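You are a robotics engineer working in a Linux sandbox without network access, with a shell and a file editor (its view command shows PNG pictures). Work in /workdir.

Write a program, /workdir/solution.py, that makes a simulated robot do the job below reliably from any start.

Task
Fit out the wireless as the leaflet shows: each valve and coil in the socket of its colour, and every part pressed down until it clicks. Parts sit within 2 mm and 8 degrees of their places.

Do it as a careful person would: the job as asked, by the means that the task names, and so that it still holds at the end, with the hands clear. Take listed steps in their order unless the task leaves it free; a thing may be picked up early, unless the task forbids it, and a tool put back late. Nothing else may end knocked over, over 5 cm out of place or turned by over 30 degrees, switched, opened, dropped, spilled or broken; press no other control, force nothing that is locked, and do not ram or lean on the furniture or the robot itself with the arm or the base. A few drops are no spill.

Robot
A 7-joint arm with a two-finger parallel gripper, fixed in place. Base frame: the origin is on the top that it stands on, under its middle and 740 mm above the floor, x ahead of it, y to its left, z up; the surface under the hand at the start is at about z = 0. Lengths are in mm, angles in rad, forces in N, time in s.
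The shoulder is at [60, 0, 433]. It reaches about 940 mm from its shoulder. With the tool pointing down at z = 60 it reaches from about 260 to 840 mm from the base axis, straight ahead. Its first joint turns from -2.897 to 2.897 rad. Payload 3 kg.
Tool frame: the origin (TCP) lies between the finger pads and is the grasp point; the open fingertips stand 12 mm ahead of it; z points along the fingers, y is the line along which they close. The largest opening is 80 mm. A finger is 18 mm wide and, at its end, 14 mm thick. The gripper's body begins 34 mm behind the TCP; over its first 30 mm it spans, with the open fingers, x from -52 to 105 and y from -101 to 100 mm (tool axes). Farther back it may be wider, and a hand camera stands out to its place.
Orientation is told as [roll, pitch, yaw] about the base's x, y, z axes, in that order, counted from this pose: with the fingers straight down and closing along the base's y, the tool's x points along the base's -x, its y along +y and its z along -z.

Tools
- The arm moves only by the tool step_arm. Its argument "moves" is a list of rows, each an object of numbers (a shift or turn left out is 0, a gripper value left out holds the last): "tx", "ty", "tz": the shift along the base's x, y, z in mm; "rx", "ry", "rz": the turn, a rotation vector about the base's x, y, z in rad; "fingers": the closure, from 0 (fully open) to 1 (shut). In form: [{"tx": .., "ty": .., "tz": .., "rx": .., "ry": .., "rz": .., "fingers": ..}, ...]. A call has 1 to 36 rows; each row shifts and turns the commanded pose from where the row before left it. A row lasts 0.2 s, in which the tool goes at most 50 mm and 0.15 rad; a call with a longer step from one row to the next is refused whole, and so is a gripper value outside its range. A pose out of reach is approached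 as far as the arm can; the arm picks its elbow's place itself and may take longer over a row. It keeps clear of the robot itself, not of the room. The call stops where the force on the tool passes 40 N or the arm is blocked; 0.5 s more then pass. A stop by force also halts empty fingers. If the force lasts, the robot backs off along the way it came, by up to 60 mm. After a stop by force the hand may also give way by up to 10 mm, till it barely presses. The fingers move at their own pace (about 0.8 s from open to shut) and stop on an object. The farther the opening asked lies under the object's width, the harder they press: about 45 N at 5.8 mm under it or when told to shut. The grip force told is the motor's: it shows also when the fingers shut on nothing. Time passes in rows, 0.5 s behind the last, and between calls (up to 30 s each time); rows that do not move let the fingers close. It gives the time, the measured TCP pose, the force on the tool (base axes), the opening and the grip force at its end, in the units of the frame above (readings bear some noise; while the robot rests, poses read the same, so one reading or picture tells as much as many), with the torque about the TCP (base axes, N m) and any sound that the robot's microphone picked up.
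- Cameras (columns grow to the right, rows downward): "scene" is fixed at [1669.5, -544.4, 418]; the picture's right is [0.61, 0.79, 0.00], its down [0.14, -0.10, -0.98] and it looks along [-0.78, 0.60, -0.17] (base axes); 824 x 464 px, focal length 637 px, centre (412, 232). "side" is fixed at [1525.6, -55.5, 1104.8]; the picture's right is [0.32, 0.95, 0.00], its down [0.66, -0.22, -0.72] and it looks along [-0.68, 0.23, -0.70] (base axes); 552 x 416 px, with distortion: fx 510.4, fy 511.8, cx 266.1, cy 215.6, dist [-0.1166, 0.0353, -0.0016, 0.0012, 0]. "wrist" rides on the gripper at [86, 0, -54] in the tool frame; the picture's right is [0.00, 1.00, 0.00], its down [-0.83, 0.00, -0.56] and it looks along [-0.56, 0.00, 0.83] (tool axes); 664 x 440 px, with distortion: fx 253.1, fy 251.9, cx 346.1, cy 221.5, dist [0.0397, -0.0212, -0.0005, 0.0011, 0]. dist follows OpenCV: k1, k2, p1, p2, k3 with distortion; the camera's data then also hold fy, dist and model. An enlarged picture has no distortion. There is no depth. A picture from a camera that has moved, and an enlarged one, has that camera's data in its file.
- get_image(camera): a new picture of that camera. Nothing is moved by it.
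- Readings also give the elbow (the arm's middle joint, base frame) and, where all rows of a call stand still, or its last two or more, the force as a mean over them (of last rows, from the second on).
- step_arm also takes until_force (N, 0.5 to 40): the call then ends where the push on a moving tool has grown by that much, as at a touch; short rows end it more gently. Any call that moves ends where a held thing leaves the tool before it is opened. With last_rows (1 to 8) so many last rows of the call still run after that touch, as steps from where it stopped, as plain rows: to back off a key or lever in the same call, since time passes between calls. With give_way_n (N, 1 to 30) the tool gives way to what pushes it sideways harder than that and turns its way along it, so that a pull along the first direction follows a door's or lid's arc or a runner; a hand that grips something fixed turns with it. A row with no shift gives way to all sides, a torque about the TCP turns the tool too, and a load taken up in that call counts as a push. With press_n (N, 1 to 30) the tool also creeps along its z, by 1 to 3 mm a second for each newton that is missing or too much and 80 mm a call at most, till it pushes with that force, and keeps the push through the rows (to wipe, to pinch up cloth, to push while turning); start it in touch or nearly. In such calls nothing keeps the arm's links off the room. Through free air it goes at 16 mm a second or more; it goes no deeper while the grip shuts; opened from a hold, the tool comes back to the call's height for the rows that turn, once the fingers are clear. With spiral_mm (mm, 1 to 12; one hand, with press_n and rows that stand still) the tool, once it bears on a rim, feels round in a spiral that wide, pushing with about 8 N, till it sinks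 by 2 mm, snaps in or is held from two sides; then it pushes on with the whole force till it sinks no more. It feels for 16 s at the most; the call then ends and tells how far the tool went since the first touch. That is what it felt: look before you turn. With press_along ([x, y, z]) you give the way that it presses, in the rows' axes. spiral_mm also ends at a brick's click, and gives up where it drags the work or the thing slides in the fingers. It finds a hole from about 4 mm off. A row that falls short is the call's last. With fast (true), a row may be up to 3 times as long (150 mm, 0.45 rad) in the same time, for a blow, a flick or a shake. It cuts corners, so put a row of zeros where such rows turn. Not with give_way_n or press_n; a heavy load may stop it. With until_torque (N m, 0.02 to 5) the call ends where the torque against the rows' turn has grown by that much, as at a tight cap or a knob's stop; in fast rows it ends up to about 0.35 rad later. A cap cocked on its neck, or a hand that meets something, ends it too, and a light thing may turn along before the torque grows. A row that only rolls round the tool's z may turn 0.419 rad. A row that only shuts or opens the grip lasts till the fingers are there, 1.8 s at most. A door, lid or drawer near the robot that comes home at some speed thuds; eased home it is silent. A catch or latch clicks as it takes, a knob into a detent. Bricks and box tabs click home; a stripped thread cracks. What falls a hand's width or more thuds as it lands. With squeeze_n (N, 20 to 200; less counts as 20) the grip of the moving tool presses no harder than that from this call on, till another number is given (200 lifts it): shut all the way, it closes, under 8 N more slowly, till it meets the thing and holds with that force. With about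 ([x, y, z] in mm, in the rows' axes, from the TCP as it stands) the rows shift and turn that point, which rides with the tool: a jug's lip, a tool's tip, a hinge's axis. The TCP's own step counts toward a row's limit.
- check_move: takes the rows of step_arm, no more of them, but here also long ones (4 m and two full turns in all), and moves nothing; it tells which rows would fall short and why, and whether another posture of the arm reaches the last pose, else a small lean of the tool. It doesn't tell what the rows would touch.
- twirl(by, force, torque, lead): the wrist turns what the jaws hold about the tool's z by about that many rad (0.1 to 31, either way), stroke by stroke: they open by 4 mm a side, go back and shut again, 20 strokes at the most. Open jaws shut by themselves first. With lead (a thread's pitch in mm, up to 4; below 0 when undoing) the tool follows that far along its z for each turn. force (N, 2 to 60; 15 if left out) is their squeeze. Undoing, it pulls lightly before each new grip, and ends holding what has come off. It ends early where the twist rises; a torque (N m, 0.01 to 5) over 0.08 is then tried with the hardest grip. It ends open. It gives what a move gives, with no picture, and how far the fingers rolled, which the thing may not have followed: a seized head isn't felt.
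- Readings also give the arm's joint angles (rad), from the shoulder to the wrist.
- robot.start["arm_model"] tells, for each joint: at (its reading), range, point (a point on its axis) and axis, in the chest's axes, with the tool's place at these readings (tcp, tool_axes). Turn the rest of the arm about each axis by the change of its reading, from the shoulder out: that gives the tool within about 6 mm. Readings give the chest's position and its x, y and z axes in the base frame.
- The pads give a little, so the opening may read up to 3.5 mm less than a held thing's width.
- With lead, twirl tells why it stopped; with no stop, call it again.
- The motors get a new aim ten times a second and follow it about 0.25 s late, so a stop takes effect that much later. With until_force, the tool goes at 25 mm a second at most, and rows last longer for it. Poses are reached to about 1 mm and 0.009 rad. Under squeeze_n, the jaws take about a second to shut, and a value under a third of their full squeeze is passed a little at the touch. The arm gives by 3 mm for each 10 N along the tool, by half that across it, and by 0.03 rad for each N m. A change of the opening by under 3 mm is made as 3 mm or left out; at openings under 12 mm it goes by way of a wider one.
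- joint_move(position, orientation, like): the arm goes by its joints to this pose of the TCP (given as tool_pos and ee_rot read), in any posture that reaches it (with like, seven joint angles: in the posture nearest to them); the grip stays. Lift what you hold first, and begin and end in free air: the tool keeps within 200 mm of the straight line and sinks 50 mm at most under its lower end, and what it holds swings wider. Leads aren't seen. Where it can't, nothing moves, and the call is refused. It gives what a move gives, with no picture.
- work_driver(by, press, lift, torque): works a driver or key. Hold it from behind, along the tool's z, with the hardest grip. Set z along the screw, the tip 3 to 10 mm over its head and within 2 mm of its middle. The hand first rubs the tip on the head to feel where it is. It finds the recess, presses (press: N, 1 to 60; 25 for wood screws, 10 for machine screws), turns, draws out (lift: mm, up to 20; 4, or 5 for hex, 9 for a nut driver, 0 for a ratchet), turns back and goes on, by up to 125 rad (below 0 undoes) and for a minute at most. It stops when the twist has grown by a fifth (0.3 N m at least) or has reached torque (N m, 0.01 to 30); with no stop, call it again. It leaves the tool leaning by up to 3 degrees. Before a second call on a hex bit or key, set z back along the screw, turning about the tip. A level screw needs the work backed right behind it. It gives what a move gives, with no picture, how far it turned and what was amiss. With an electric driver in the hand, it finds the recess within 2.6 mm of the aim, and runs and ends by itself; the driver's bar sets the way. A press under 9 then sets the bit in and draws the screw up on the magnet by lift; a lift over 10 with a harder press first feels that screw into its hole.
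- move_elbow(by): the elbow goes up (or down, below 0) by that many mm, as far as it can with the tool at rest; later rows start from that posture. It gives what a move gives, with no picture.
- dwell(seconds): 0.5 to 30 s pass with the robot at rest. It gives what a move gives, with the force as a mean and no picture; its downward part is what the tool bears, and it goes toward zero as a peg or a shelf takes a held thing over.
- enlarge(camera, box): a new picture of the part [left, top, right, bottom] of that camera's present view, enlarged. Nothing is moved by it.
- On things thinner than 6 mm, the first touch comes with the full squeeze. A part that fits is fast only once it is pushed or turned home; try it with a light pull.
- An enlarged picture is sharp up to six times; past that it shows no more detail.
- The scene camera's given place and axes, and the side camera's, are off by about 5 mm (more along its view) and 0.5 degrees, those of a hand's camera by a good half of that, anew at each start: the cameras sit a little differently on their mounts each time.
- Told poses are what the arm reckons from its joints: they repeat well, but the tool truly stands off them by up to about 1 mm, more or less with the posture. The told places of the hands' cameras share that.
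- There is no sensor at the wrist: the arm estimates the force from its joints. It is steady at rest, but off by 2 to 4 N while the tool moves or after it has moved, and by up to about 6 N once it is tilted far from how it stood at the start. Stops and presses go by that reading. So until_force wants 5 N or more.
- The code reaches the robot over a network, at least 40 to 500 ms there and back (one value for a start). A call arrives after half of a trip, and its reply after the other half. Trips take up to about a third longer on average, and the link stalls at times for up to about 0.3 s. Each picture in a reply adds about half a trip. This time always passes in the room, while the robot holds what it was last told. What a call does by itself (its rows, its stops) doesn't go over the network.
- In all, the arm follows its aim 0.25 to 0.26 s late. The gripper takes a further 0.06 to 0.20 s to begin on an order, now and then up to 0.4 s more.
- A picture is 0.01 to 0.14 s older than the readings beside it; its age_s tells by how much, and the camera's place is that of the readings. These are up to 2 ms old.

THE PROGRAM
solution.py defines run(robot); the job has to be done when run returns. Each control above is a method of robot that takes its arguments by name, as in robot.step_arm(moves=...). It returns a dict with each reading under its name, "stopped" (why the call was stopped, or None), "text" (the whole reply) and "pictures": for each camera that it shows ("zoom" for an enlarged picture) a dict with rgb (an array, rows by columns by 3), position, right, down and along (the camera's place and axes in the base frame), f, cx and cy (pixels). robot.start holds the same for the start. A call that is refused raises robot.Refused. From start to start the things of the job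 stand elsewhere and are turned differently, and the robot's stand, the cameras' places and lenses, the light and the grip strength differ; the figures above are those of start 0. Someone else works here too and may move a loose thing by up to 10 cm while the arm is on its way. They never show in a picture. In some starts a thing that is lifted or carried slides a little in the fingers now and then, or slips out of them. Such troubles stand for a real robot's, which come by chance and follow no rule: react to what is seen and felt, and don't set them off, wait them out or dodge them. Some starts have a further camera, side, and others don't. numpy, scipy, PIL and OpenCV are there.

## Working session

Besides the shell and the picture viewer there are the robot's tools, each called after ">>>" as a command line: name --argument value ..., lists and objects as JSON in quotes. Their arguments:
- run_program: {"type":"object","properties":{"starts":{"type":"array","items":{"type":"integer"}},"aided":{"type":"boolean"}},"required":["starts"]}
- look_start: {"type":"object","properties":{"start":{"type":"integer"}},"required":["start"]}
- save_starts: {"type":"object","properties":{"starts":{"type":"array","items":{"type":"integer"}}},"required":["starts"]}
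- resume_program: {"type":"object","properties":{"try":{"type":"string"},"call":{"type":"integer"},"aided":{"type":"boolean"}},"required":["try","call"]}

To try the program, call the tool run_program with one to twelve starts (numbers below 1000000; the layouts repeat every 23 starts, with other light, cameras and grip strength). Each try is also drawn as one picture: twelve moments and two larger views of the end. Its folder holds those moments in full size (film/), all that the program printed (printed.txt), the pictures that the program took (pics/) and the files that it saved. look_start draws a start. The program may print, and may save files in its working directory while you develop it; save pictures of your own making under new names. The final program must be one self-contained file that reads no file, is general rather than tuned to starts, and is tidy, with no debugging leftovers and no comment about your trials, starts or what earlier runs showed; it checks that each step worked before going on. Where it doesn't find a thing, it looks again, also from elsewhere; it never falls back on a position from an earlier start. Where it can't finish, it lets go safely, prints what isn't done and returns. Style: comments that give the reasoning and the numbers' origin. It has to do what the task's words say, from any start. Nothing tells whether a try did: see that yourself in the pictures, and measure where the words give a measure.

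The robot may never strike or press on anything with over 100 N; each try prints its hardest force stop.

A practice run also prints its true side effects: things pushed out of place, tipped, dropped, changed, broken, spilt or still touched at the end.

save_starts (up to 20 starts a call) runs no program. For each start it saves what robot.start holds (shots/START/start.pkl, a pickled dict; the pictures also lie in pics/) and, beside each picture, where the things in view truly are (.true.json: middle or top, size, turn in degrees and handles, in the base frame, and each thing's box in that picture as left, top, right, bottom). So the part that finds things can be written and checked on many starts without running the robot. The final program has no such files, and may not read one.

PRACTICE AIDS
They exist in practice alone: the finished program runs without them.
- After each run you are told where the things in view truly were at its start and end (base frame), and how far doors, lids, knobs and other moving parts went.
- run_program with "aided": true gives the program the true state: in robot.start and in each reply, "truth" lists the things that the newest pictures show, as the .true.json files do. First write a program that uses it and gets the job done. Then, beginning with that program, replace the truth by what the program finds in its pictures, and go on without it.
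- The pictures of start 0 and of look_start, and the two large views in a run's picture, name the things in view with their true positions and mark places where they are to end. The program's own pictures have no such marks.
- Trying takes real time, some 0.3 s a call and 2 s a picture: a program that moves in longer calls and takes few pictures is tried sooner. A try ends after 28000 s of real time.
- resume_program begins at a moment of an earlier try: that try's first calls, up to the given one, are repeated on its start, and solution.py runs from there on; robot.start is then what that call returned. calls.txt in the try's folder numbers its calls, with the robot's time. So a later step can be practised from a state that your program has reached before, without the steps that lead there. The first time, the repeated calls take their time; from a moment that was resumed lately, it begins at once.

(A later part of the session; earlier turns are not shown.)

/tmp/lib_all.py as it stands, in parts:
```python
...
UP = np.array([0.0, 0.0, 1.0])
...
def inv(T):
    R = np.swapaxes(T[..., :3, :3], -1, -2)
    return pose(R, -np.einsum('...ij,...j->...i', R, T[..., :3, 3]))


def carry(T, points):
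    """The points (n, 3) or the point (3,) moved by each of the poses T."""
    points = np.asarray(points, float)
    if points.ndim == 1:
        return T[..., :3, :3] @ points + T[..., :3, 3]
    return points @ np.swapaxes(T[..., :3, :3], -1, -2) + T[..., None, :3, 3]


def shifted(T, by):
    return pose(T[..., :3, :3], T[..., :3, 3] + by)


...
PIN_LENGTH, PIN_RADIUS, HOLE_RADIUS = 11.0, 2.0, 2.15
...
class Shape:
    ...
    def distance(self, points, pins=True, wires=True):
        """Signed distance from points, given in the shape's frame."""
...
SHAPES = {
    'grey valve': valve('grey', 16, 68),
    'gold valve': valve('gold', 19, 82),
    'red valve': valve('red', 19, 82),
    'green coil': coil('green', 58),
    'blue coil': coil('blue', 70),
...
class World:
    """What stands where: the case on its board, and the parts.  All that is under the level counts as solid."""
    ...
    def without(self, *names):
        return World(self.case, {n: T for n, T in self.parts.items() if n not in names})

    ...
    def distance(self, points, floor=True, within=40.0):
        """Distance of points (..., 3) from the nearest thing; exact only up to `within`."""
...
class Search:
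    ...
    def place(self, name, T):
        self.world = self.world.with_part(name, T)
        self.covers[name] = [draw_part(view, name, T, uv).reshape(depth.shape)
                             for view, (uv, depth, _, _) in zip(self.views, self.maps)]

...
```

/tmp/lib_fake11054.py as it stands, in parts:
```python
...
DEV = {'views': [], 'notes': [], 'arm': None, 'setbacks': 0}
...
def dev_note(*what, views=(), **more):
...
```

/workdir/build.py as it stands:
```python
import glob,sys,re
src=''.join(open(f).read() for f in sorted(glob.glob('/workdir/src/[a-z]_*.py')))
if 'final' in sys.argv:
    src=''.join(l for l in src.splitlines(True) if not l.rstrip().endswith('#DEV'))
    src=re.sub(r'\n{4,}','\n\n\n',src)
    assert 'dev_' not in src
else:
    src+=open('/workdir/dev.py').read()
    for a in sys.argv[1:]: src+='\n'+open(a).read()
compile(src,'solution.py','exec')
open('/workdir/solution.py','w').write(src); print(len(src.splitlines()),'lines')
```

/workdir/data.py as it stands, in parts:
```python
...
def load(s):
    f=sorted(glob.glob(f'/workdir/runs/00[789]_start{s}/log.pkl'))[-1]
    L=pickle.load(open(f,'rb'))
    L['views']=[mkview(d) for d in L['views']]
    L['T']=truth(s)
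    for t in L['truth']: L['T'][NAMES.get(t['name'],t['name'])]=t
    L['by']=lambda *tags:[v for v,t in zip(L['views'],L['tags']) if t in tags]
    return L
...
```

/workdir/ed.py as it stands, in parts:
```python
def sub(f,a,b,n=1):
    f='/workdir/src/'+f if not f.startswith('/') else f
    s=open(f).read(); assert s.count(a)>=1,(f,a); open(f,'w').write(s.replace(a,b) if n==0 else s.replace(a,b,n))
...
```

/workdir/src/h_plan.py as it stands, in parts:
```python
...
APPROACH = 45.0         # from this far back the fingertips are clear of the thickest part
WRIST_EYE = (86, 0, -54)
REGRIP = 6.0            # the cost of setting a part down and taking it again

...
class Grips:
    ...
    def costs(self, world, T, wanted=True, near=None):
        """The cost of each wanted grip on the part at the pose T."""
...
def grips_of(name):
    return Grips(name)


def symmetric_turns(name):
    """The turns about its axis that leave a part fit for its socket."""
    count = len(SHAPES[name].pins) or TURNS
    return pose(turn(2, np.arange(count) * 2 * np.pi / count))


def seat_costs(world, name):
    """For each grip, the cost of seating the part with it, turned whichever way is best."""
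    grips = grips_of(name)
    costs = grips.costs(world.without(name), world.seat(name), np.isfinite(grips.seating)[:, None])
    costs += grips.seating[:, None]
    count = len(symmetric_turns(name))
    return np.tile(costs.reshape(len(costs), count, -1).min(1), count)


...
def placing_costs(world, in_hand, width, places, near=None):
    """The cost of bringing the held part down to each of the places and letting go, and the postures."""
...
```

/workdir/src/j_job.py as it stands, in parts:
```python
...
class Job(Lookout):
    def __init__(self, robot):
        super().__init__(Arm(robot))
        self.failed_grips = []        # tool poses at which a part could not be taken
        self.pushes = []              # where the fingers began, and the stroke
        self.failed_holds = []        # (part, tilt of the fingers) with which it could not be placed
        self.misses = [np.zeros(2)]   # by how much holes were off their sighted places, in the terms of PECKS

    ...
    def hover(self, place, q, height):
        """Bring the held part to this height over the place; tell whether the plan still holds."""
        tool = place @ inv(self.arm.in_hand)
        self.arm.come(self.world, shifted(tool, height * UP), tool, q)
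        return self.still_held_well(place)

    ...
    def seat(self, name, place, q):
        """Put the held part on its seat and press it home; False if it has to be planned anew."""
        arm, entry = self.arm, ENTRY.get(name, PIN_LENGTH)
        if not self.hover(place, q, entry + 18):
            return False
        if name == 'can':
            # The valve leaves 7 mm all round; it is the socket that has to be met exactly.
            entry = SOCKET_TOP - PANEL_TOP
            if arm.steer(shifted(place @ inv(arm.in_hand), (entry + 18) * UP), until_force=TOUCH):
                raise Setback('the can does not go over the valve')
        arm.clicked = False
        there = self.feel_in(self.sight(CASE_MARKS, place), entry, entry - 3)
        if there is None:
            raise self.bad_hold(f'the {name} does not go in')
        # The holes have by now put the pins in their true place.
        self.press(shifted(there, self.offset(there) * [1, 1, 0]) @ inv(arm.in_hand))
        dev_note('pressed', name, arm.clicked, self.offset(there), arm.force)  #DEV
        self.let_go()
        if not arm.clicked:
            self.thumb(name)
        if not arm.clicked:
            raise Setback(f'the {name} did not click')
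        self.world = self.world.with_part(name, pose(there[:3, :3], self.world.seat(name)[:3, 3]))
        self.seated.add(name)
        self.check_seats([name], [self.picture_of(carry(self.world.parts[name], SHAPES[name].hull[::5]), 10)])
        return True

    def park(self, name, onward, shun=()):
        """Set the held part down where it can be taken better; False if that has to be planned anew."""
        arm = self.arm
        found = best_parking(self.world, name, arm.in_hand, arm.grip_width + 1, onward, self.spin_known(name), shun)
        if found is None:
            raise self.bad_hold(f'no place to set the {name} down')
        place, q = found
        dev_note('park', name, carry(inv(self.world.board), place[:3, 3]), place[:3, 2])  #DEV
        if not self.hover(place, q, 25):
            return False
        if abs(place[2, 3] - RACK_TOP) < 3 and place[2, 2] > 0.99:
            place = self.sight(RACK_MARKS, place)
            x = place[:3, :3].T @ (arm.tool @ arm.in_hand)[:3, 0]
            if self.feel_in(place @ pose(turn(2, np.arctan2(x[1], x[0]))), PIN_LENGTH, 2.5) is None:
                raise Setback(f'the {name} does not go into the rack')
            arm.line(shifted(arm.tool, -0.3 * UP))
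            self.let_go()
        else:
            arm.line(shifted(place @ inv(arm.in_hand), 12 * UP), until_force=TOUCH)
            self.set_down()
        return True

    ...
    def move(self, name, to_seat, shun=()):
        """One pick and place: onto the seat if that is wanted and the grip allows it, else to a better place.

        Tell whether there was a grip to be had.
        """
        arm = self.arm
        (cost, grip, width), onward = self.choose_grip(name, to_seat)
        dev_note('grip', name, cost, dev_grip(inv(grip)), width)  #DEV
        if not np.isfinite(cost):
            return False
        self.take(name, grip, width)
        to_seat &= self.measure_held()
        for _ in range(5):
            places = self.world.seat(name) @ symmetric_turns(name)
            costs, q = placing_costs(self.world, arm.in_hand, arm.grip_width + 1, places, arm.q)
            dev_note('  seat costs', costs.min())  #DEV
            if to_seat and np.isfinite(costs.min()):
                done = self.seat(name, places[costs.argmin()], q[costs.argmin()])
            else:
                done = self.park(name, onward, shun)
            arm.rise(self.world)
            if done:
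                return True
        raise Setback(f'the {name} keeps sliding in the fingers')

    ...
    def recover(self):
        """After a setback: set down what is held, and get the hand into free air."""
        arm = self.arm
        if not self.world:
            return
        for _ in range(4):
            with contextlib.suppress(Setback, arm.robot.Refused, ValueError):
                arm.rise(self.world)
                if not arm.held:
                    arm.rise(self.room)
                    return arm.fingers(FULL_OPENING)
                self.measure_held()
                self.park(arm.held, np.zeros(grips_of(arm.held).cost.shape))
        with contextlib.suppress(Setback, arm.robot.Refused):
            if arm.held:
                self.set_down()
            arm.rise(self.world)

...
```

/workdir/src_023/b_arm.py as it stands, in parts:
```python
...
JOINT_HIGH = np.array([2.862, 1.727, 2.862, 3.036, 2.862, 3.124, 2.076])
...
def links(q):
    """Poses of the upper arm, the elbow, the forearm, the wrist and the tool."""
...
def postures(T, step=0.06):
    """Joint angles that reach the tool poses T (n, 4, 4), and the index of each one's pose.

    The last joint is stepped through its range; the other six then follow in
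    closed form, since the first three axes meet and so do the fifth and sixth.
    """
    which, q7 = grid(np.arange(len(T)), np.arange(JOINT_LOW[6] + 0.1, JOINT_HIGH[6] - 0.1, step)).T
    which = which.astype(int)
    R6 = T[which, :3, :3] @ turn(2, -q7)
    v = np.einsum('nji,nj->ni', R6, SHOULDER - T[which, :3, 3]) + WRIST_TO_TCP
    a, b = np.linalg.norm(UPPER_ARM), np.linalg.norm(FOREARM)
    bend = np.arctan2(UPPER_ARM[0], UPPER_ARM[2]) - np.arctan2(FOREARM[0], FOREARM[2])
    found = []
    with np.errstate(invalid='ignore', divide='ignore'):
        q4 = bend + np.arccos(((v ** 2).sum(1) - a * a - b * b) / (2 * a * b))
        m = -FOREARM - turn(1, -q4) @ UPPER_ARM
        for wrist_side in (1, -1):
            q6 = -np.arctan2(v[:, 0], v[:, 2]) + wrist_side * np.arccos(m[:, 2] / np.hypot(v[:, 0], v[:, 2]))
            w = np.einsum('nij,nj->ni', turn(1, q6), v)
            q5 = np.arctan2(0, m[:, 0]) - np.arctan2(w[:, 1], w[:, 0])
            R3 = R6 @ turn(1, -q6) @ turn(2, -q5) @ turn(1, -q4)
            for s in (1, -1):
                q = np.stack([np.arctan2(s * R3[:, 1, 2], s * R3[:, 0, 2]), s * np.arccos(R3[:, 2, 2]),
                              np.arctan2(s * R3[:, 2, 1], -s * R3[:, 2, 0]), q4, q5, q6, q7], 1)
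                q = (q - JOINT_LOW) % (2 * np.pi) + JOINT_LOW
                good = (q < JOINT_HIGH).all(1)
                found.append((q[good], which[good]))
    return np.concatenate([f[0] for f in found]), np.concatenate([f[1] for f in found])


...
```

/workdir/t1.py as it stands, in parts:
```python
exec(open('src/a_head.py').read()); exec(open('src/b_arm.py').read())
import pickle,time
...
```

View /workdir/pics/a.png

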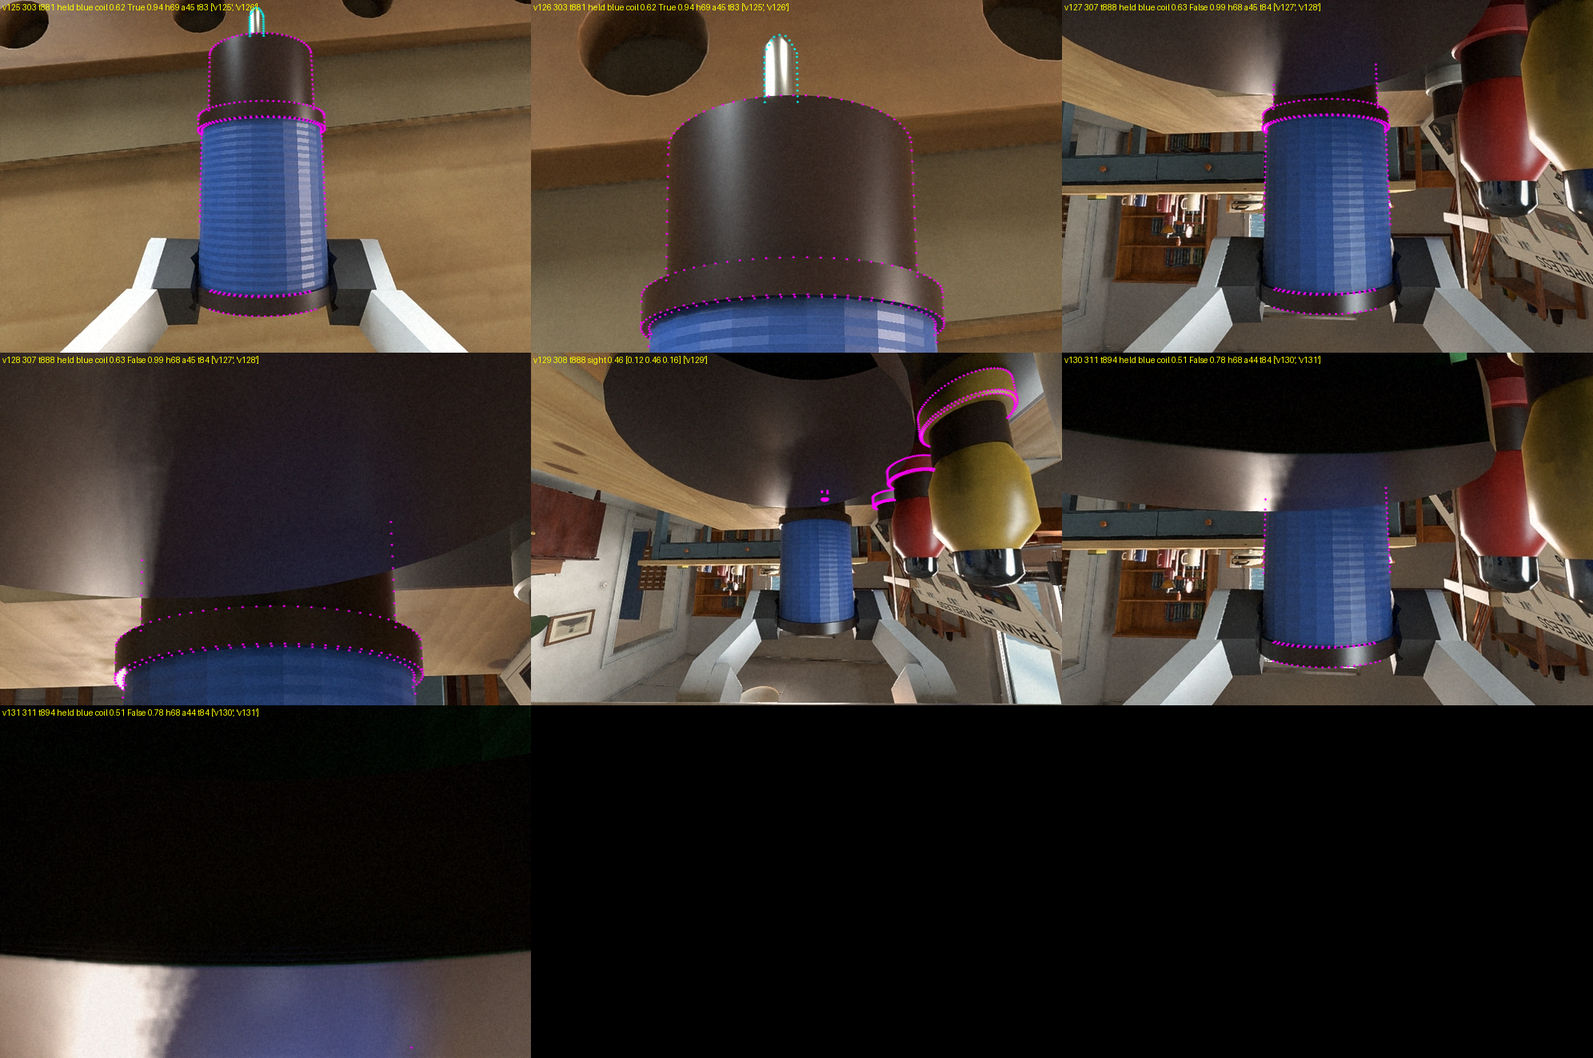

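```bash
cd /workdir && grep -n "postures(" src/*.py && cat > e13.py <<'E'
from ed import *
sub('b_arm.py',"""                good = (q < JOINT_HIGH).all(1)
""","""                # With the third joint well past a right angle, it is only another posture with the shoulder flipped.
                good = (q < JOINT_HIGH).all(1) & (np.abs(q[:, 2]) < 1.9)
""")
sub('h_plan.py','''def seat_costs(world, name):''','''def blindness(world, name, tools):
    """A cost for tool poses at the seat from which another part hides the socket, where pins have to find holes."""
    eyes = carry(tools, WRIST_EYE)[..., None, :] + HOVER * UP
    sight = eyes + np.linspace(0, 0.75, 12)[:, None] * (world.seat(name)[:3, 3] + PIN_LENGTH * UP - eyes)
    return 4.0 * (world.without(name).distance(sight, within=5.0).min(-1) < 2) * bool(len(SHAPES[name].pins))


def seat_costs(world, name):''')
sub('h_plan.py',"    costs += grips.seating[:, None]\n","    costs += grips.seating[:, None] + blindness(world, name, world.seat(name) @ grips.tools)\n")
sub('h_plan.py',"WRIST_EYE = (86, 0, -54)\n","HOVER = 18.0            # a held part waits this far above what it goes onto, while both are measured\nWRIST_EYE = (86, 0, -54)\n")
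sub('j_job.py',"self.hover(place, q, entry + 18)","self.hover(place, q, entry + HOVER)")
sub('j_job.py',"(entry + 18) * UP","(entry + HOVER) * UP")
sub('j_job.py',"""            dev_note('  seat costs', costs.min())  #DEV
""","""            costs += blindness(self.world, name, places @ inv(arm.in_hand))
            dev_note('  seat costs', costs.min())  #DEV
""")
sub('j_job.py',"""        self.misses = [""","""        self.parkings = []            # the places chosen for setting a part down
        self.misses = [""")
sub('j_job.py',"""        place, q = found
""","""        place, q = found
        self.parkings.append(place[:3, 3])
""")
sub('j_job.py',"""        if not self.world:
            return
        for _ in range(4):""","""        if not self.world:
            return
        earlier = len(self.parkings)        # a place that fails from here on is not tried again
        for _ in range(4):""")
sub('j_job.py',"self.park(arm.held, np.zeros(grips_of(arm.held).cost.shape))","self.park(arm.held, np.zeros(grips_of(arm.held).cost.shape), self.parkings[earlier:])")
E
PYTHONPATH=. python e13.py && sed -i 's/eyes = carry(tools, WRIST_EYE)\[..., None, :\] + HOVER \* UP/eyes = carry(tools, WRIST_EYE)[..., None, :] + (PIN_LENGTH + HOVER) * UP/' src/h_plan.py && cat > t48.py <<'E'
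from data import *
L=pickle.load(open('runs/027_start4604/log.pkl','rb')); case=[n for n in L['notes'] if 'white' in n][0]['case']
for k in (307,377):
    n=L['notes'][k]; W=World(case,n['parts']); places=W.seat('blue coil')@symmetric_turns('blue coil')
    print(blindness(W,'blue coil',places@inv(n['in_hand'])),placing_costs(W,n['in_hand'],37,places)[0])
import glob
for d in sorted(glob.glob('runs/02[567]_*')):
    L=pickle.load(open(d+'/log.pkl','rb')); case=[n for n in L['notes'] if 'white' in n][0]['case']; out=[]
    for k,n in enumerate(L['notes']):
        w=n['line'].split()
        if w[2]=='sight' and n['items'][0][0]=='case':
            p=next(m for m in L['notes'][k::-1] if m['line'].split()[2]=='held'); name=p['items'][0][0]; W=World(case,n['parts'])
            T=shifted(links(n['q'])[-1],-29*UP)
            if blindness(W,name,T): out.append((name,w[3]))
    print(d,out)
E
python t48.py
```

```text
src/b_arm.py:28:def postures(T, step=0.06):
src/d_motion.py:53:    q, which = postures(tools, 0.12)
[4. 0.] [2.83273811        inf]
[4. 0.] [       inf 0.04977661]
runs/025_start2300 []
runs/025_start2302 []
runs/025_start2304 []
runs/025_start2311 []
runs/025_start2320 []
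runs/026_start4605 []
runs/026_start4606 []
runs/026_start4609 []
runs/026_start4610 []
runs/026_start4616 []
runs/026_start4617 []
runs/026_start4618 []
runs/026_start4619 []
runs/026_start4621 []
runs/027_start4601 []
runs/027_start4603 []
runs/027_start4604 [('blue coil', '0.46')]
runs/027_start4606 []
runs/027_start4608 []
runs/027_start4611 []
runs/027_start4620 []
runs/027_start4622 [('aerial', '0.24'), ('blue coil', '0.61')]
```

```bash
cd /workdir && (timeout 560 python fake.py 200 202 0.15 > o1.txt 2>&1 & timeout 560 python fake.py 4 4 0 real > o2.txt 2>&1 ; timeout 400 python fake.py 22 23 0 real >> o2.txt 2>&1; wait); cat o1.txt o2.txt
```

```text
200 case0 parts14 OK  drops 0 takes 11 push 0 touch 0 0 cpu 109 
201 case6 parts22 OK  drops 1 takes 12 push 1 touch 0 0 cpu 130 
202 case4 parts7 OK  drops 2 takes 13 push 1 touch 0 0 cpu 147 
4 real4 OK  drops 0 takes 10 push 1 touch 0 0 cpu 105 
22 real22 OK  drops 0 takes 11 push 1 touch 0 0 cpu 123 
23 real0 OK  drops 0 takes 11 push 0 touch 0 0 cpu 112 
```

```bash
cd /workdir && python build.py
```

```text
2746 lines
```

>>> run_program --starts '[6900,6902,6905,6907,6909,6910,6912,6913,6914,6915,6916,6917]'

```text
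start 6900: the program ran to its end; ended at 1107 s after 530 calls; force stops 0; side effects: none; picture: runs/028_start6900/film.png
truly, at the start (base frame, mm): grey radio valve middle [391.0, 155.0, 26.0], turned 103.0 degrees; gold radio valve middle [776.0, 208.0, 29.0], turned 114.0 degrees; red radio valve middle [692.0, 210.0, 29.0], turned -178.0 degrees; green tuning coil middle [587.0, 58.0, 19.0], turned 79.0 degrees; blue tuning coil middle [313.0, 158.0, 29.0], turned 79.0 degrees; frame aerial middle [725.0, 290.0, 86.0], turned 0.0 degrees; screening can middle [263.0, 282.0, 36.0], turned 33.0 degrees; tuning knob middle [264.0, 362.0, 24.0], turned -116.0 degrees; wireless case middle [480.0, 375.0, 46.0], turned 0.0 degrees; beige work board middle [480.0, 310.0, 12.0], turned 0.0 degrees
truly, at the end (base frame, mm): grey radio valve middle [382.0, 413.0, 109.0], turned -180.0 degrees; gold radio valve middle [452.0, 413.0, 116.0], turned -90.0 degrees; red radio valve middle [519.0, 413.0, 116.0], turned -179.0 degrees; green tuning coil middle [382.0, 335.0, 104.0], turned 179.0 degrees; blue tuning coil middle [452.0, 335.0, 110.0], turned 0.0 degrees; frame aerial middle [585.0, 413.0, 142.0], turned 0.0 degrees; screening can middle [382.0, 413.0, 115.0], turned 24.0 degrees; tuning knob middle [550.0, 335.0, 82.0], turned 144.0 degrees; wireless case middle [480.0, 375.0, 46.0], turned 0.0 degrees; beige work board middle [480.0, 310.0, 12.0], turned 0.0 degrees
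Setback: the gold valve left the fingers
Setback: the red valve left the fingers
Setback: the green coil left the fingers
All parts are seated and have clicked.
seated 8 setbacks 3 sim 1107 real 1817 cpu 281 views 161

start 6902: the program ran to its end; ended at 1132 s after 488 calls; force stops 0; side effects: none; picture: runs/028_start6902/film.png
truly, at the start (base frame, mm): grey radio valve middle [381.0, -383.0, 26.0], turned 90.0 degrees; gold radio valve middle [282.0, -440.0, 19.0], turned -157.0 degrees; red radio valve middle [640.0, -345.0, 60.0], turned 0.0 degrees; green tuning coil middle [628.0, -436.0, 19.0], turned -175.0 degrees; blue tuning coil middle [471.0, -393.0, 29.0], turned 79.0 degrees; frame aerial middle [786.0, -272.0, 20.0], turned -145.0 degrees; screening can middle [211.0, -228.0, 35.0], turned 116.0 degrees; tuning knob middle [245.0, -145.0, 24.0], turned 0.0 degrees; wireless case middle [480.0, -175.0, 46.0], turned 0.0 degrees; beige work board middle [480.0, -240.0, 12.0], turned 0.0 degrees
truly, at the end (base frame, mm): grey radio valve middle [382.0, -137.0, 109.0], turned 90.0 degrees; gold radio valve middle [452.0, -137.0, 116.0], turned 180.0 degrees; red radio valve middle [518.0, -137.0, 116.0], turned 91.0 degrees; green tuning coil middle [564.0, -346.0, 59.0], turned -68.0 degrees; blue tuning coil middle [471.0, -393.0, 29.0], turned 79.0 degrees; frame aerial middle [585.0, -137.0, 142.0], turned -180.0 degrees; screening can middle [382.0, -137.0, 115.0], turned 28.0 degrees; tuning knob middle [245.0, -145.0, 24.0], turned 0.0 degrees; beige work board middle [480.0, -240.0, 12.0], turned 0.0 degrees; wireless case middle [480.0, -175.0, 46.0], turned 0.0 degrees; wireless leaflet middle [850.0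, 25.0, 133.0], turned 0.0 degrees
Setback: the gold valve left the fingers
Setback: the green coil is not where it was
Setback: the fingers missed the green coil
Setback: the fingers missed the green coil
Setback: the fingers missed the green coil
Setback: the fingers missed the green coil
Setback: the fingers missed the green coil
Setback: the fingers missed the green coil
Setback: the fingers missed the green coil
Not fitted: green coil, blue coil, knob
"solution.py", line 2653, in work
    dev_setback()  #DEV
    ~~~~~~~~~~~^^
  File "solution.py", line 2705, in dev_setback
    raise RuntimeError('too many setbacks')
RuntimeError: too many setbacks

seated 5 setbacks 9 sim 1132 real 1839 cpu 319 views 132

start 6905: the program ran to its end; ended at 868 s after 477 calls; force stops 0; side effects: none; picture: runs/028_start6905/film.png
truly, at the start (base frame, mm): grey radio valve middle [284.0, 261.0, 26.0], turned 91.0 degrees; gold radio valve middle [637.0, 106.0, 19.0], turned -174.0 degrees; red radio valve middle [640.0, 205.0, 60.0], turned 0.0 degrees; green tuning coil middle [569.0, 117.0, 21.0], turned -64.0 degrees; blue tuning coil middle [347.0, 78.0, 19.0], turned -100.0 degrees; frame aerial middle [755.0, 290.0, 27.0], turned 160.0 degrees; screening can middle [263.0, 395.0, 36.0], turned 152.0 degrees; tuning knob middle [173.0, 269.0, 24.0], turned -107.0 degrees; wireless case middle [480.0, 375.0, 46.0], turned 0.0 degrees; beige work board middle [480.0, 310.0, 12.0], turned 0.0 degrees
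truly, at the end (base frame, mm): grey radio valve middle [382.0, 413.0, 109.0], turned 180.0 degrees; gold radio valve middle [452.0, 413.0, 116.0], turned -90.0 degrees; red radio valve middle [518.0, 413.0, 116.0], turned 0.0 degrees; green tuning coil middle [382.0, 335.0, 104.0], turned -180.0 degrees; blue tuning coil middle [452.0, 335.0, 110.0], turned -180.0 degrees; frame aerial middle [585.0, 413.0, 142.0], turned -180.0 degrees; screening can middle [382.0, 413.0, 115.0], turned -139.0 degrees; tuning knob middle [550.0, 335.0, 82.0], turned 103.0 degrees; wireless case middle [480.0, 375.0, 46.0], turned 0.0 degrees; beige work board middle [480.0, 310.0, 12.0], turned 0.0 degrees
All parts are seated and have clicked.
seated 8 setbacks 0 sim 867 real 1513 cpu 198 views 128

start 6907: the program ran to its end; ended at 971 s after 462 calls; force stops 0; side effects: none; picture: runs/028_start6907/film.png
truly, at the start (base frame, mm): grey radio valve middle [548.0, -65.0, 16.0], turned 105.0 degrees; gold radio valve middle [421.0, -60.0, 29.0], turned -153.0 degrees; red radio valve middle [601.0, 280.0, 29.0], turned 127.0 degrees; green tuning coil middle [587.0, 107.0, 29.0], turned 137.0 degrees; blue tuning coil middle [695.0, 87.0, 19.0], turned 115.0 degrees; frame aerial middle [709.0, 392.0, 18.0], turned 175.0 degrees; screening can middle [338.0, 54.0, 36.0], turned 111.0 degrees; tuning knob middle [269.0, 122.0, 24.0], turned 171.0 degrees; wireless case middle [428.0, 251.0, 46.0], turned 45.0 degrees; beige work board middle [474.0, 205.0, 12.0], turned 45.0 degrees; wireless leaflet middle [548.0, 654.0, 133.0], turned 45.0 degrees
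truly, at the end (base frame, mm): grey radio valve middle [332.0, 209.0, 109.0], turned -136.0 degrees; gold radio valve middle [382.0, 258.0, 116.0], turned -45.0 degrees; red radio valve middle [429.0, 306.0, 116.0], turned 135.0 degrees; green tuning coil middle [387.0, 154.0, 104.0], turned -135.0 degrees; blue tuning coil middle [437.0, 203.0, 110.0], turned -135.0 degrees; frame aerial middle [476.0, 352.0, 142.0], turned -135.0 degrees; screening can middle [332.0, 209.0, 115.0], turned 158.0 degrees; tuning knob middle [506.0, 273.0, 82.0], turned -89.0 degrees; wireless case middle [428.0, 251.0, 46.0], turned 45.0 degrees; beige work board middle [474.0, 205.0, 12.0], turned 45.0 degrees
Setback: the aerial is not where it was
All parts are seated and have clicked.
seated 8 setbacks 1 sim 970 real 1658 cpu 207 views 131

start 6909: the program ran to its end; ended at 859 s after 406 calls; force stops 1, the hardest at 40 N; side effects: none; picture: runs/028_start6909/film.png
truly, at the start (base frame, mm): grey radio valve middle [655.0, -123.0, 16.0], turned -44.0 degrees; gold radio valve middle [640.0, 91.0, 29.0], turned 126.0 degrees; red radio valve middle [731.0, 294.0, 29.0], turned 109.0 degrees; green tuning coil middle [793.0, 186.0, 19.0], turned 148.0 degrees; blue tuning coil middle [766.0, 138.0, 19.0], turned 17.0 degrees; frame aerial middle [727.0, 381.0, 19.0], turned -107.0 degrees; screening can middle [370.0, 0.0, 36.0], turned 133.0 degrees; tuning knob middle [276.0, 71.0, 24.0], turned 45.0 degrees; wireless case middle [463.0, 216.0, 46.0], turned 45.0 degrees; beige work board middle [509.0, 170.0, 12.0], turned 45.0 degrees
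truly, at the end (base frame, mm): grey radio valve middle [367.0, 173.0, 109.0], turned -45.0 degrees; gold radio valve middle [417.0, 222.0, 116.0], turned -45.0 degrees; red radio valve middle [464.0, 270.0, 116.0], turned 135.0 degrees; green tuning coil middle [422.0, 118.0, 104.0], turned -134.0 degrees; blue tuning coil middle [472.0, 168.0, 110.0], turned -135.0 degrees; frame aerial middle [511.0, 317.0, 142.0], turned -136.0 degrees; screening can middle [367.0, 173.0, 115.0], turned 107.0 degrees; tuning knob middle [541.0, 237.0, 82.0], turned 99.0 degrees; wireless case middle [463.0, 216.0, 46.0], turned 45.0 degrees; beige work board middle [509.0, 170.0, 12.0], turned 45.0 degrees
All parts are seated and have clicked.
seated 8 setbacks 0 sim 858 real 1597 cpu 194 views 118

start 6910: the program ran to its end; ended at 962 s after 461 calls; force stops 0; side effects: none; picture: runs/028_start6910/film.png
truly, at the start (base frame, mm): grey radio valve middle [226.0, -392.0, 26.0], turned -179.0 degrees; gold radio valve middle [202.0, -310.0, 29.0], turned 67.0 degrees; red radio valve middle [715.0, -358.0, 29.0], turned -42.0 degrees; green tuning coil middle [346.0, -423.0, 19.0], turned 0.0 degrees; blue tuning coil middle [537.0, -445.0, 19.0], turned -45.0 degrees; frame aerial middle [437.0, -266.0, 63.0], turned -2.0 degrees; screening can middle [194.0, -238.0, 35.0], turned 80.0 degrees; tuning knob middle [280.0, -236.0, 24.0], turned 126.0 degrees; wireless case middle [480.0, -175.0, 46.0], turned 0.0 degrees; beige work board middle [480.0, -240.0, 12.0], turned 0.0 degrees
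truly, at the end (base frame, mm): grey radio valve middle [383.0, -137.0, 109.0], turned -91.0 degrees; gold radio valve middle [453.0, -137.0, 116.0], turned 0.0 degrees; red radio valve middle [519.0, -137.0, 116.0], turned -91.0 degrees; green tuning coil middle [383.0, -215.0, 104.0], turned 0.0 degrees; blue tuning coil middle [453.0, -215.0, 110.0], turned -1.0 degrees; frame aerial middle [586.0, -137.0, 142.0], turned 0.0 degrees; screening can middle [383.0, -137.0, 115.0], turned 97.0 degrees; tuning knob middle [551.0, -215.0, 82.0], turned -105.0 degrees; wireless case middle [481.0, -175.0, 46.0], turned 0.0 degrees; beige work board middle [481.0, -240.0, 12.0], turned 0.0 degrees
All parts are seated and have clicked.
seated 8 setbacks 0 sim 962 real 1708 cpu 194 views 128

start 6912: the program ran to its end; ended at 1056 s after 494 calls; force stops 0; side effects: none; picture: runs/028_start6912/film.png
truly, at the start (base frame, mm): grey radio valve middle [538.0, 77.0, 19.0], turned -87.0 degrees; gold radio valve middle [525.0, 14.0, 19.0], turned -2.0 degrees; red radio valve middle [626.0, 279.0, 60.0], turned 45.0 degrees; green tuning coil middle [618.0, 160.0, 23.0], turned -91.0 degrees; blue tuning coil middle [685.0, 301.0, 29.0], turned -158.0 degrees; frame aerial middle [653.0, 442.0, 22.0], turned -129.0 degrees; screening can middle [293.0, 28.0, 36.0], turned 123.0 degrees; tuning knob middle [247.0, 136.0, 24.0], turned -41.0 degrees; beige work board middle [438.0, 240.0, 12.0], turned 45.0 degrees; wireless case middle [392.0, 286.0, 46.0], turned 45.0 degrees
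truly, at the end (base frame, mm): grey radio valve middle [296.0, 244.0, 109.0], turned 45.0 degrees; gold radio valve middle [346.0, 294.0, 116.0], turned -135.0 degrees; red radio valve middle [393.0, 340.0, 116.0], turned 135.0 degrees; green tuning coil middle [352.0, 189.0, 104.0], turned 44.0 degrees; blue tuning coil middle [401.0, 238.0, 110.0], turned 45.0 degrees; frame aerial middle [440.0, 388.0, 142.0], turned -136.0 degrees; screening can middle [296.0, 244.0, 115.0], turned -1.0 degrees; tuning knob middle [470.0, 308.0, 82.0], turned 16.0 degrees; wireless case middle [393.0, 287.0, 46.0], turned 45.0 degrees; beige work board middle [439.0, 241.0, 12.0], turned 45.0 degrees
All parts are seated and have clicked.
seated 8 setbacks 0 sim 1055 real 1800 cpu 218 views 134

start 6913: the program ran to its end; ended at 1336 s after 631 calls; force stops 1, the hardest at 40 N; side effects: none; picture: runs/028_start6913/film.png
truly, at the start (base frame, mm): grey radio valve middle [465.0, -30.0, 26.0], turned 154.0 degrees; gold radio valve middle [731.0, 23.0, 19.0], turned -65.0 degrees; red radio valve middle [654.0, 249.0, 29.0], turned -141.0 degrees; green tuning coil middle [573.0, 228.0, 37.0], turned -135.0 degrees; blue tuning coil middle [558.0, 25.0, 19.0], turned -22.0 degrees; frame aerial middle [671.0, 388.0, 16.0], turned 35.0 degrees; screening can middle [285.0, -44.0, 36.0], turned 88.0 degrees; tuning knob middle [246.0, 82.0, 24.0], turned 47.0 degrees; wireless case middle [392.0, 216.0, 46.0], turned 45.0 degrees; beige work board middle [438.0, 170.0, 12.0], turned 45.0 degrees; wireless leaflet middle [513.0, 619.0, 133.0], turned 45.0 degrees
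truly, at the end (base frame, mm): grey radio valve middle [296.0, 173.0, 109.0], turned 136.0 degrees; gold radio valve middle [346.0, 223.0, 116.0], turned 45.0 degrees; red radio valve middle [392.0, 270.0, 116.0], turned -44.0 degrees; green tuning coil middle [352.0, 118.0, 104.0], turned -136.0 degrees; blue tuning coil middle [401.0, 168.0, 110.0], turned 45.0 degrees; frame aerial middle [438.0, 318.0, 142.0], turned -135.0 degrees; screening can middle [296.0, 173.0, 115.0], turned 38.0 degrees; tuning knob middle [470.0, 238.0, 82.0], turned -121.0 degrees; wireless case middle [392.0, 216.0, 46.0], turned 46.0 degrees; beige work board middle [439.0, 170.0, 12.0], turned 45.0 degrees
Setback: the gold valve left the fingers
Setback: the green coil left the fingers
Setback: the green coil left the fingers
All parts are seated and have clicked.
seated 8 setbacks 3 sim 1336 real 2089 cpu 319 views 186

start 6914: the program ran to its end; ended at 782 s after 391 calls; force stops 0; side effects: none; picture: runs/028_start6914/film.png
truly, at the start (base frame, mm): grey radio valve middle [432.0, -108.0, 26.0], turned -22.0 degrees; gold radio valve middle [762.0, 301.0, 29.0], turned 177.0 degrees; red radio valve middle [729.0, 255.0, 29.0], turned -146.0 degrees; green tuning coil middle [688.0, -95.0, 19.0], turned -50.0 degrees; blue tuning coil middle [698.0, 84.0, 23.0], turned 10.0 degrees; frame aerial middle [724.0, 359.0, 25.0], turned -78.0 degrees; screening can middle [368.0, 32.0, 36.0], turned 127.0 degrees; tuning knob middle [297.0, -38.0, 24.0], turned -161.0 degrees; wireless case middle [463.0, 216.0, 46.0], turned 45.0 degrees; beige work board middle [509.0, 170.0, 12.0], turned 45.0 degrees
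truly, at the end (base frame, mm): grey radio valve middle [367.0, 174.0, 109.0], turned 45.0 degrees; gold radio valve middle [417.0, 223.0, 116.0], turned 135.0 degrees; red radio valve middle [463.0, 270.0, 116.0], turned 135.0 degrees; green tuning coil middle [422.0, 118.0, 104.0], turned -135.0 degrees; blue tuning coil middle [472.0, 168.0, 110.0], turned 45.0 degrees; frame aerial middle [511.0, 317.0, 142.0], turned -135.0 degrees; screening can middle [367.0, 173.0, 115.0], turned 121.0 degrees; tuning knob middle [541.0, 237.0, 82.0], turned 169.0 degrees; wireless case middle [463.0, 216.0, 46.0], turned 45.0 degrees; beige work board middle [509.0, 170.0, 12.0], turned 45.0 degrees
All parts are seated and have clicked.
seated 8 setbacks 0 sim 782 real 1449 cpu 182 views 109

start 6915: the program ran to its end; ended at 907 s after 523 calls; force stops 0; side effects: none; picture: runs/028_start6915/film.png
truly, at the start (base frame, mm): grey radio valve middle [254.0, 261.0, 26.0], turned -91.0 degrees; gold radio valve middle [287.0, 623.0, 29.0], turned 178.0 degrees; red radio valve middle [246.0, 714.0, 29.0], turned 102.0 degrees; green tuning coil middle [331.0, 509.0, 19.0], turned -49.0 degrees; blue tuning coil middle [415.0, 485.0, 19.0], turned 47.0 degrees; frame aerial middle [186.0, 783.0, 18.0], turned -131.0 degrees; screening can middle [177.0, 274.0, 36.0], turned -167.0 degrees; tuning knob middle [45.0, 245.0, 24.0], turned 90.0 degrees
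truly, at the end (base frame, mm): grey radio valve middle [37.0, 382.0, 109.0], turned 90.0 degrees; gold radio valve middle [38.0, 453.0, 116.0], turned 180.0 degrees; red radio valve middle [37.0, 519.0, 116.0], turned -90.0 degrees; green tuning coil middle [115.0, 382.0, 104.0], turned 91.0 degrees; blue tuning coil middle [115.0, 452.0, 110.0], turned 90.0 degrees; frame aerial middle [37.0, 585.0, 142.0], turned -90.0 degrees; screening can middle [37.0, 382.0, 115.0], turned -156.0 degrees; tuning knob middle [115.0, 550.0, 82.0], turned 140.0 degrees; wireless case middle [75.0, 480.0, 46.0], turned 90.0 degrees; beige work board middle [140.0, 480.0, 12.0], turned 90.0 degrees
All parts are seated and have clicked.
seated 8 setbacks 0 sim 907 real 1630 cpu 222 views 143

start 6916: the program ran to its end; ended at 1138 s after 534 calls; force stops 0; side effects: none; picture: runs/028_start6916/film.png
truly, at the start (base frame, mm): grey radio valve middle [403.0, 315.0, 17.0], turned 142.0 degrees; gold radio valve middle [448.0, 346.0, 22.0], turned 131.0 degrees; red radio valve middle [287.0, 73.0, 29.0], turned 29.0 degrees; green tuning coil middle [351.0, 198.0, 29.0], turned -50.0 degrees; blue tuning coil middle [602.0, 399.0, 29.0], turned 131.0 degrees; frame aerial middle [296.0, -57.0, 20.0], turned 30.0 degrees; screening can middle [717.0, 308.0, 36.0], turned -27.0 degrees; tuning knob middle [750.0, 247.0, 24.0], turned -135.0 degrees; wireless case middle [562.0, 103.0, 46.0], turned -135.0 degrees; beige work board middle [516.0, 148.0, 12.0], turned -135.0 degrees
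truly, at the end (base frame, mm): grey radio valve middle [659.0, 145.0, 109.0], turned -45.0 degrees; gold radio valve middle [609.0, 96.0, 116.0], turned -135.0 degrees; red radio valve middle [562.0, 49.0, 116.0], turned 45.0 degrees; green tuning coil middle [603.0, 200.0, 104.0], turned -135.0 degrees; blue tuning coil middle [554.0, 151.0, 110.0], turned -135.0 degrees; frame aerial middle [515.0, 2.0, 142.0], turned 45.0 degrees; screening can middle [659.0, 145.0, 115.0], turned -37.0 degrees; tuning knob middle [485.0, 82.0, 82.0], turned -65.0 degrees; wireless case middle [562.0, 103.0, 46.0], turned -135.0 degrees; beige work board middle [516.0, 149.0, 12.0], turned -135.0 degrees
All parts are seated and have clicked.
seated 8 setbacks 0 sim 1137 real 1914 cpu 221 views 143

start 6917: the program ran to its end; ended at 778 s after 374 calls; force stops 0; side effects: none; picture: runs/028_start6917/film.png
truly, at the start (base frame, mm): grey radio valve middle [386.0, 66.0, 50.0], turned -102.0 degrees; gold radio valve middle [418.0, 9.0, 19.0], turned -37.0 degrees; red radio valve middle [691.0, 111.0, 29.0], turned 170.0 degrees; green tuning coil middle [229.0, 54.0, 29.0], turned 108.0 degrees; blue tuning coil middle [606.0, 12.0, 21.0], turned -63.0 degrees; frame aerial middle [780.0, 162.0, 18.0], turned 143.0 degrees; screening can middle [248.0, 165.0, 36.0], turned 82.0 degrees; tuning knob middle [245.0, 305.0, 24.0], turned 0.0 degrees; wireless case middle [480.0, 275.0, 46.0], turned 0.0 degrees; beige work board middle [480.0, 210.0, 12.0], turned 0.0 degrees
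truly, at the end (base frame, mm): grey radio valve middle [382.0, 313.0, 109.0], turned -90.0 degrees; gold radio valve middle [453.0, 313.0, 116.0], turned 0.0 degrees; red radio valve middle [518.0, 313.0, 116.0], turned 0.0 degrees; green tuning coil middle [382.0, 235.0, 104.0], turned 180.0 degrees; blue tuning coil middle [452.0, 235.0, 110.0], turned 0.0 degrees; frame aerial middle [585.0, 313.0, 142.0], turned 180.0 degrees; screening can middle [382.0, 313.0, 115.0], turned 33.0 degrees; tuning knob middle [550.0, 235.0, 82.0], turned 166.0 degrees; wireless case middle [480.0, 275.0, 46.0], turned 0.0 degrees; beige work board middle [480.0, 210.0, 12.0], turned 0.0 degrees
All parts are seated and have clicked.
seated 8 setbacks 0 sim 777 real 1433 cpu 173 views 112
```

```bash
cd /workdir; grep -v -E "beside|press|outside|arrive" runs/028_start6902/notes.txt | cut -c1-170 | awk '/next green coil/{f=1} f' | head -90; for s in 6909 6913; do grep -B9 -A4 "stopped.*40" runs/028_start$s/notes.txt | cut -c1-200; done
```

```text
223 t777 == next green coil [] 
224 t791 inspect green coil 1.93 41.81 0.66 0.29 ['v100', 'v101']
225 t791   spin green coil 0 27.72 all 0 52.16 
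227 t791 grip green coil 16.46 h10 a90 t100 32.00 
229 t802 before green coil 52.00 0.04 -2.95 [0.4  1.18 0.76] 3.53 ['v102']
230 t802 !! SETBACK <run_path>.Setback: the green coil is not where it was 
231 t804 == next green coil [] 
232 t817 inspect green coil 1.34 41.19 0.45 124.89 ['v103', 'v104']
233 t817   spin green coil 29 4.63 all 29 4.63 
235 t817 grip green coil 5.89 h40 a55 t-10 36.00 
237 t834 before green coil 42.00 0.42 0.99 [ 0.04 -0.25  0.21] 0.38 ['v105']
238 t837   at grip [-0.35  1.02 -0.21] [-0.  0.  0.] [-1.9  0.7  0.7] 
239 t839   gripped 35.00 36.00 [-2.3  0.4  1.3] 30.20 
240 t841   spin green coil 27 5.88 all 27 5.88 
241 t841 held green coil 0.35 True 2.37 h43 a55 t-91 ['v106', 'v107']
242 t841   seat costs inf 
243 t841 park green coil [  80. -105.   24.] [0. 0. 1.] 
244 t841   escape green coil [-1.22  1.05  0.49  1.74  0.71  0.3   1.5 ] [-0.84  0.97  0.    1.52  0.85  1.33 -2.57] 
246 t851   swing green coil [-1.22  0.98  0.44  1.67  0.64  0.44  1.6 ] [-0.84  0.97  0.    1.52  0.85  1.33 -2.57] 
248 t866   spin green coil 27 0.20 all 0 2.33 
249 t866 held green coil 0.43 True 0.85 h43 a55 t-91 ['v108', 'v109']
250 t866 sight 0.70 [ 0.6   1.05 -0.11] ['v110']
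251 t872   entering [ 0.12  0.02 11.6 ] [0.06 0.   0.  ] 
252 t873   touched [ 0.19  0.09 -3.1 ] [ 0.9 -0.4 -0.8] 
253 t873 in green coil [0, 0] 0 [-0.21  0.66] [-0.06  0.52] True 
254 t878 == next green coil [] 
255 t886 inspect green coil 2.02 42.27 0.63 83.49 ['v111', 'v112']
256 t886   spin green coil -9 33.57 all -9 33.57 
258 t886 grip green coil 16.26 h7 a130 t10 32.00 
260 t906 before green coil 52.00 0.68 2.57 [ 0.3  -0.22 -0.23] 0.60 ['v113']
261 t909   at grip [-0.73  0.04  0.09] [-0.  0. -0.] [-1.5 -1.4  3.5] 
262 t911   gripped 36.00 32.00 [-2.2 -1.   3.7] 29.80 
263 t914 !! SETBACK <run_path>.Setback: the fingers missed the green coil 
264 t915 == next green coil [] 
265 t925 inspect green coil 2.19 42.45 0.61 0.66 ['v114', 'v115']
266 t925   spin green coil -1 7.45 all 0 44.55 
268 t925 grip green coil 16.28 h7 a130 t160 32.00 
271 t942 before green coil 52.00 0.72 2.65 [-1.05  0.69  0.12] 1.27 ['v116']
272 t946   at grip [ 0.21 -0.75  0.37] [ 0.   -0.   -0.01] [ 0.6 -1.3 -1.2] 
273 t948   gripped 36.30 32.00 [-0.4 -1.8 -1.5] 30.10 
274 t950 !! SETBACK <run_path>.Setback: the fingers missed the green coil 
275 t952 == next green coil [] 
276 t964 inspect green coil 0.67 42.36 0.66 2.65 ['v117', 'v118']
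277 t964   spin green coil -3 43.29 all -3 64.56 
279 t964 grip green coil 17.02 h7 a-130 t100 32.00 
281 t974 before green coil 52.00 0.64 2.26 [-0.38  0.15  0.23] 0.64 ['v119']
282 t978   at grip [-0.02 -0.38  0.09] [-0. -0. -0.] [ 0.4  0.4 -2.6] 
283 t980   gripped 36.00 32.00 [-0.4  1.  -2. ] 29.70 
284 t983 !! SETBACK <run_path>.Setback: the fingers missed the green coil 
285 t984 == next green coil [] 
287 t993 inspect green coil 1.44 40.28 0.64 0.81 ['v120', 'v121']
288 t993   spin green coil 0 23.57 all 0 101.47 
290 t993 grip green coil 17.79 h7 a-130 t-160 32.00 
292 t1009 before green coil 52.00 0.66 2.46 [0.73 0.04 0.19] 1.00 ['v122']
293 t1012   at grip [ 0.05  0.21 -0.7 ] [-0. -0.  0.] [-1.4 -0.6  2.3] 
294 t1014   gripped 36.30 32.00 [-1.1 -0.1  2.1] 30.00 
295 t1017 !! SETBACK <run_path>.Setback: the fingers missed the green coil 
296 t1018 == next green coil [] 
297 t1028 inspect green coil 1.03 42.39 0.64 2.70 ['v123', 'v124']
298 t1028   spin green coil 3 40.93 all 2 83.67 
300 t1028 grip green coil 17.40 h7 a130 t-80 32.00 
302 t1044 before green coil 52.00 0.70 2.59 [ 0.18 -0.19 -0.09] 0.30 ['v125']
303 t1048   at grip [-0.1   0.35  0.06] [-0.01  0.   -0.01] [ 0.2 -0.7 -1.1] 
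304 t1049   gripped 36.00 32.00 [ 0.  -0.8 -0.9] 30.20 
305 t1052 !! SETBACK <run_path>.Setback: the fingers missed the green coil 
306 t1053 == next green coil [] 
307 t1062 inspect green coil 1.39 42.40 0.63 0.51 ['v126', 'v127']
308 t1062   spin green coil -1 24.27 all 0 106.32 
310 t1062 grip green coil 18.06 h7 a130 t70 32.00 
313 t1082 before green coil 52.00 0.72 2.48 [-0.78  0.02  0.25] 0.86 ['v128']
314 t1086   at grip [-0.62  0.03 -0.18] [-0.  0.  0.] [-2.2 -0.8  3.5] 
315 t1087   gripped 36.00 32.00 [-1.9 -1.1  3.3] 29.80 
316 t1090 !! SETBACK <run_path>.Setback: the fingers missed the green coil 
317 t1093 == next green coil [] 
319 t1105 inspect green coil 2.14 42.44 0.62 1.84 ['v129', 'v130']
320 t1105   spin green coil -1 12.89 all -1 126.83 
322 t1105 grip green coil 21.00 h7 a-130 t-0 32.00 
324 t1122 before green coil 52.00 0.61 2.56 [-0.83  0.04  0.47] 1.08 ['v131']
325 t1126   at grip [-0.05 -0.71 -0.26] [0. 0. 0.] [-1.   0.7 -2.5] 
326 t1128   gripped 36.00 32.00 [-1.8 -0.2 -2.5] 30.70 
327 t1130 !! SETBACK <run_path>.Setback: the fingers missed the green coil 
328 t1132 !! CRASH ^^^^^^^^^^^^^^^^^^^^^^^^^^^^^^^^
  File "solution.py", line 2580, in advance
    if can_take(self.world, name) and self.move(name, to_seat):
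                                      ~~~~~~~~~^^^^^^^^^^^^^^^
  File "solution.py", line 2560, in move
    self.take(name, grip, width)
    ~~~~~~~~~^^^^^^^^^^^^^^^^^^^
  File "solution.py", line 2298, in take
    raise give_up('the fingers missed')
194 t630   at grip [-0.59 -0.05  0.29] [-0. -0.  0.] [-0.2  2.   1.1] 
195 t632   gripped 35.90 36.00 [-0.6  1.   0.5] 35.90 
196 t636   spin green coil -1 20.78 all -1 28.89 
197 t636 held green coil 0.84 True 2.11 h32 a110 t101 ['v85', 'v86']
198 t636   seat costs inf 
199 t636 park green coil [-347.69 -266.1    18.71] [0.5  0.87 0.  ] 
200 t648   outside [0. 0. 0.] [-0.9  1.  -0.5] 
201 t648   spin green coil 0 19.47 all 0 50.37 
202 t648 held green coil 0.83 True 0.87 h32 a110 t101 ['v87', 'v88']
203 t653   stopped stopped in row 1: the force on the tool passed its limit at 40 N (the readings are from after the stop); the commanded pose is now the measured one set_down park 
204 t657 == next green coil [] 
205 t672 inspect green coil 1.64 41.62 0.72 3.95 ['v89', 'v90']
206 t672   spin green coil -3 24.76 all -3 24.76 
207 t672 grip green coil 1.50 h37 a50 t110 36.00 
299 t978 == next green coil [] 
300 t988   arrive 2.57 0.30 
301 t994 inspect green coil 2.21 35.21 0.55 0.67 ['v135', 'v136']
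302 t994   spin green coil 2 0.22 all 1 3.57 
303 t994   beside blue coil 2.56 21.78 0.53 0.85 ['v135', 'v136']
304 t994 grip green coil 2.83 h39 a50 t180 36.00 
305 t1009   outside [ 0.  0. -8.] [ 1.2  1.4 -0.1] 
306 t1010 before green coil 56.00 0.53 2.56 [-0.2  -0.26  0.19] 0.39 ['v137']
307 t1014   at grip [ 0.02 -0.81  0.46] [-0. -0.  0.] [-0.4  2.8 -1.2] 
308 t1016   stopped stopped in row 1: the force on the tool passed its limit at 40 N (the readings are from after the stop); the commanded pose is now the measured one take move 
309 t1016   gripped 35.40 36.00 [-1.9  2.1  1.6] 33.00 
310 t1019 !! SETBACK <run_path>.Dropped: the green coil left the fingers 
311 t1029   arrive 1.51 0.79 
312 t1048 search green coil 1.78 98.24 0.43 ['v142', 'v143']
```

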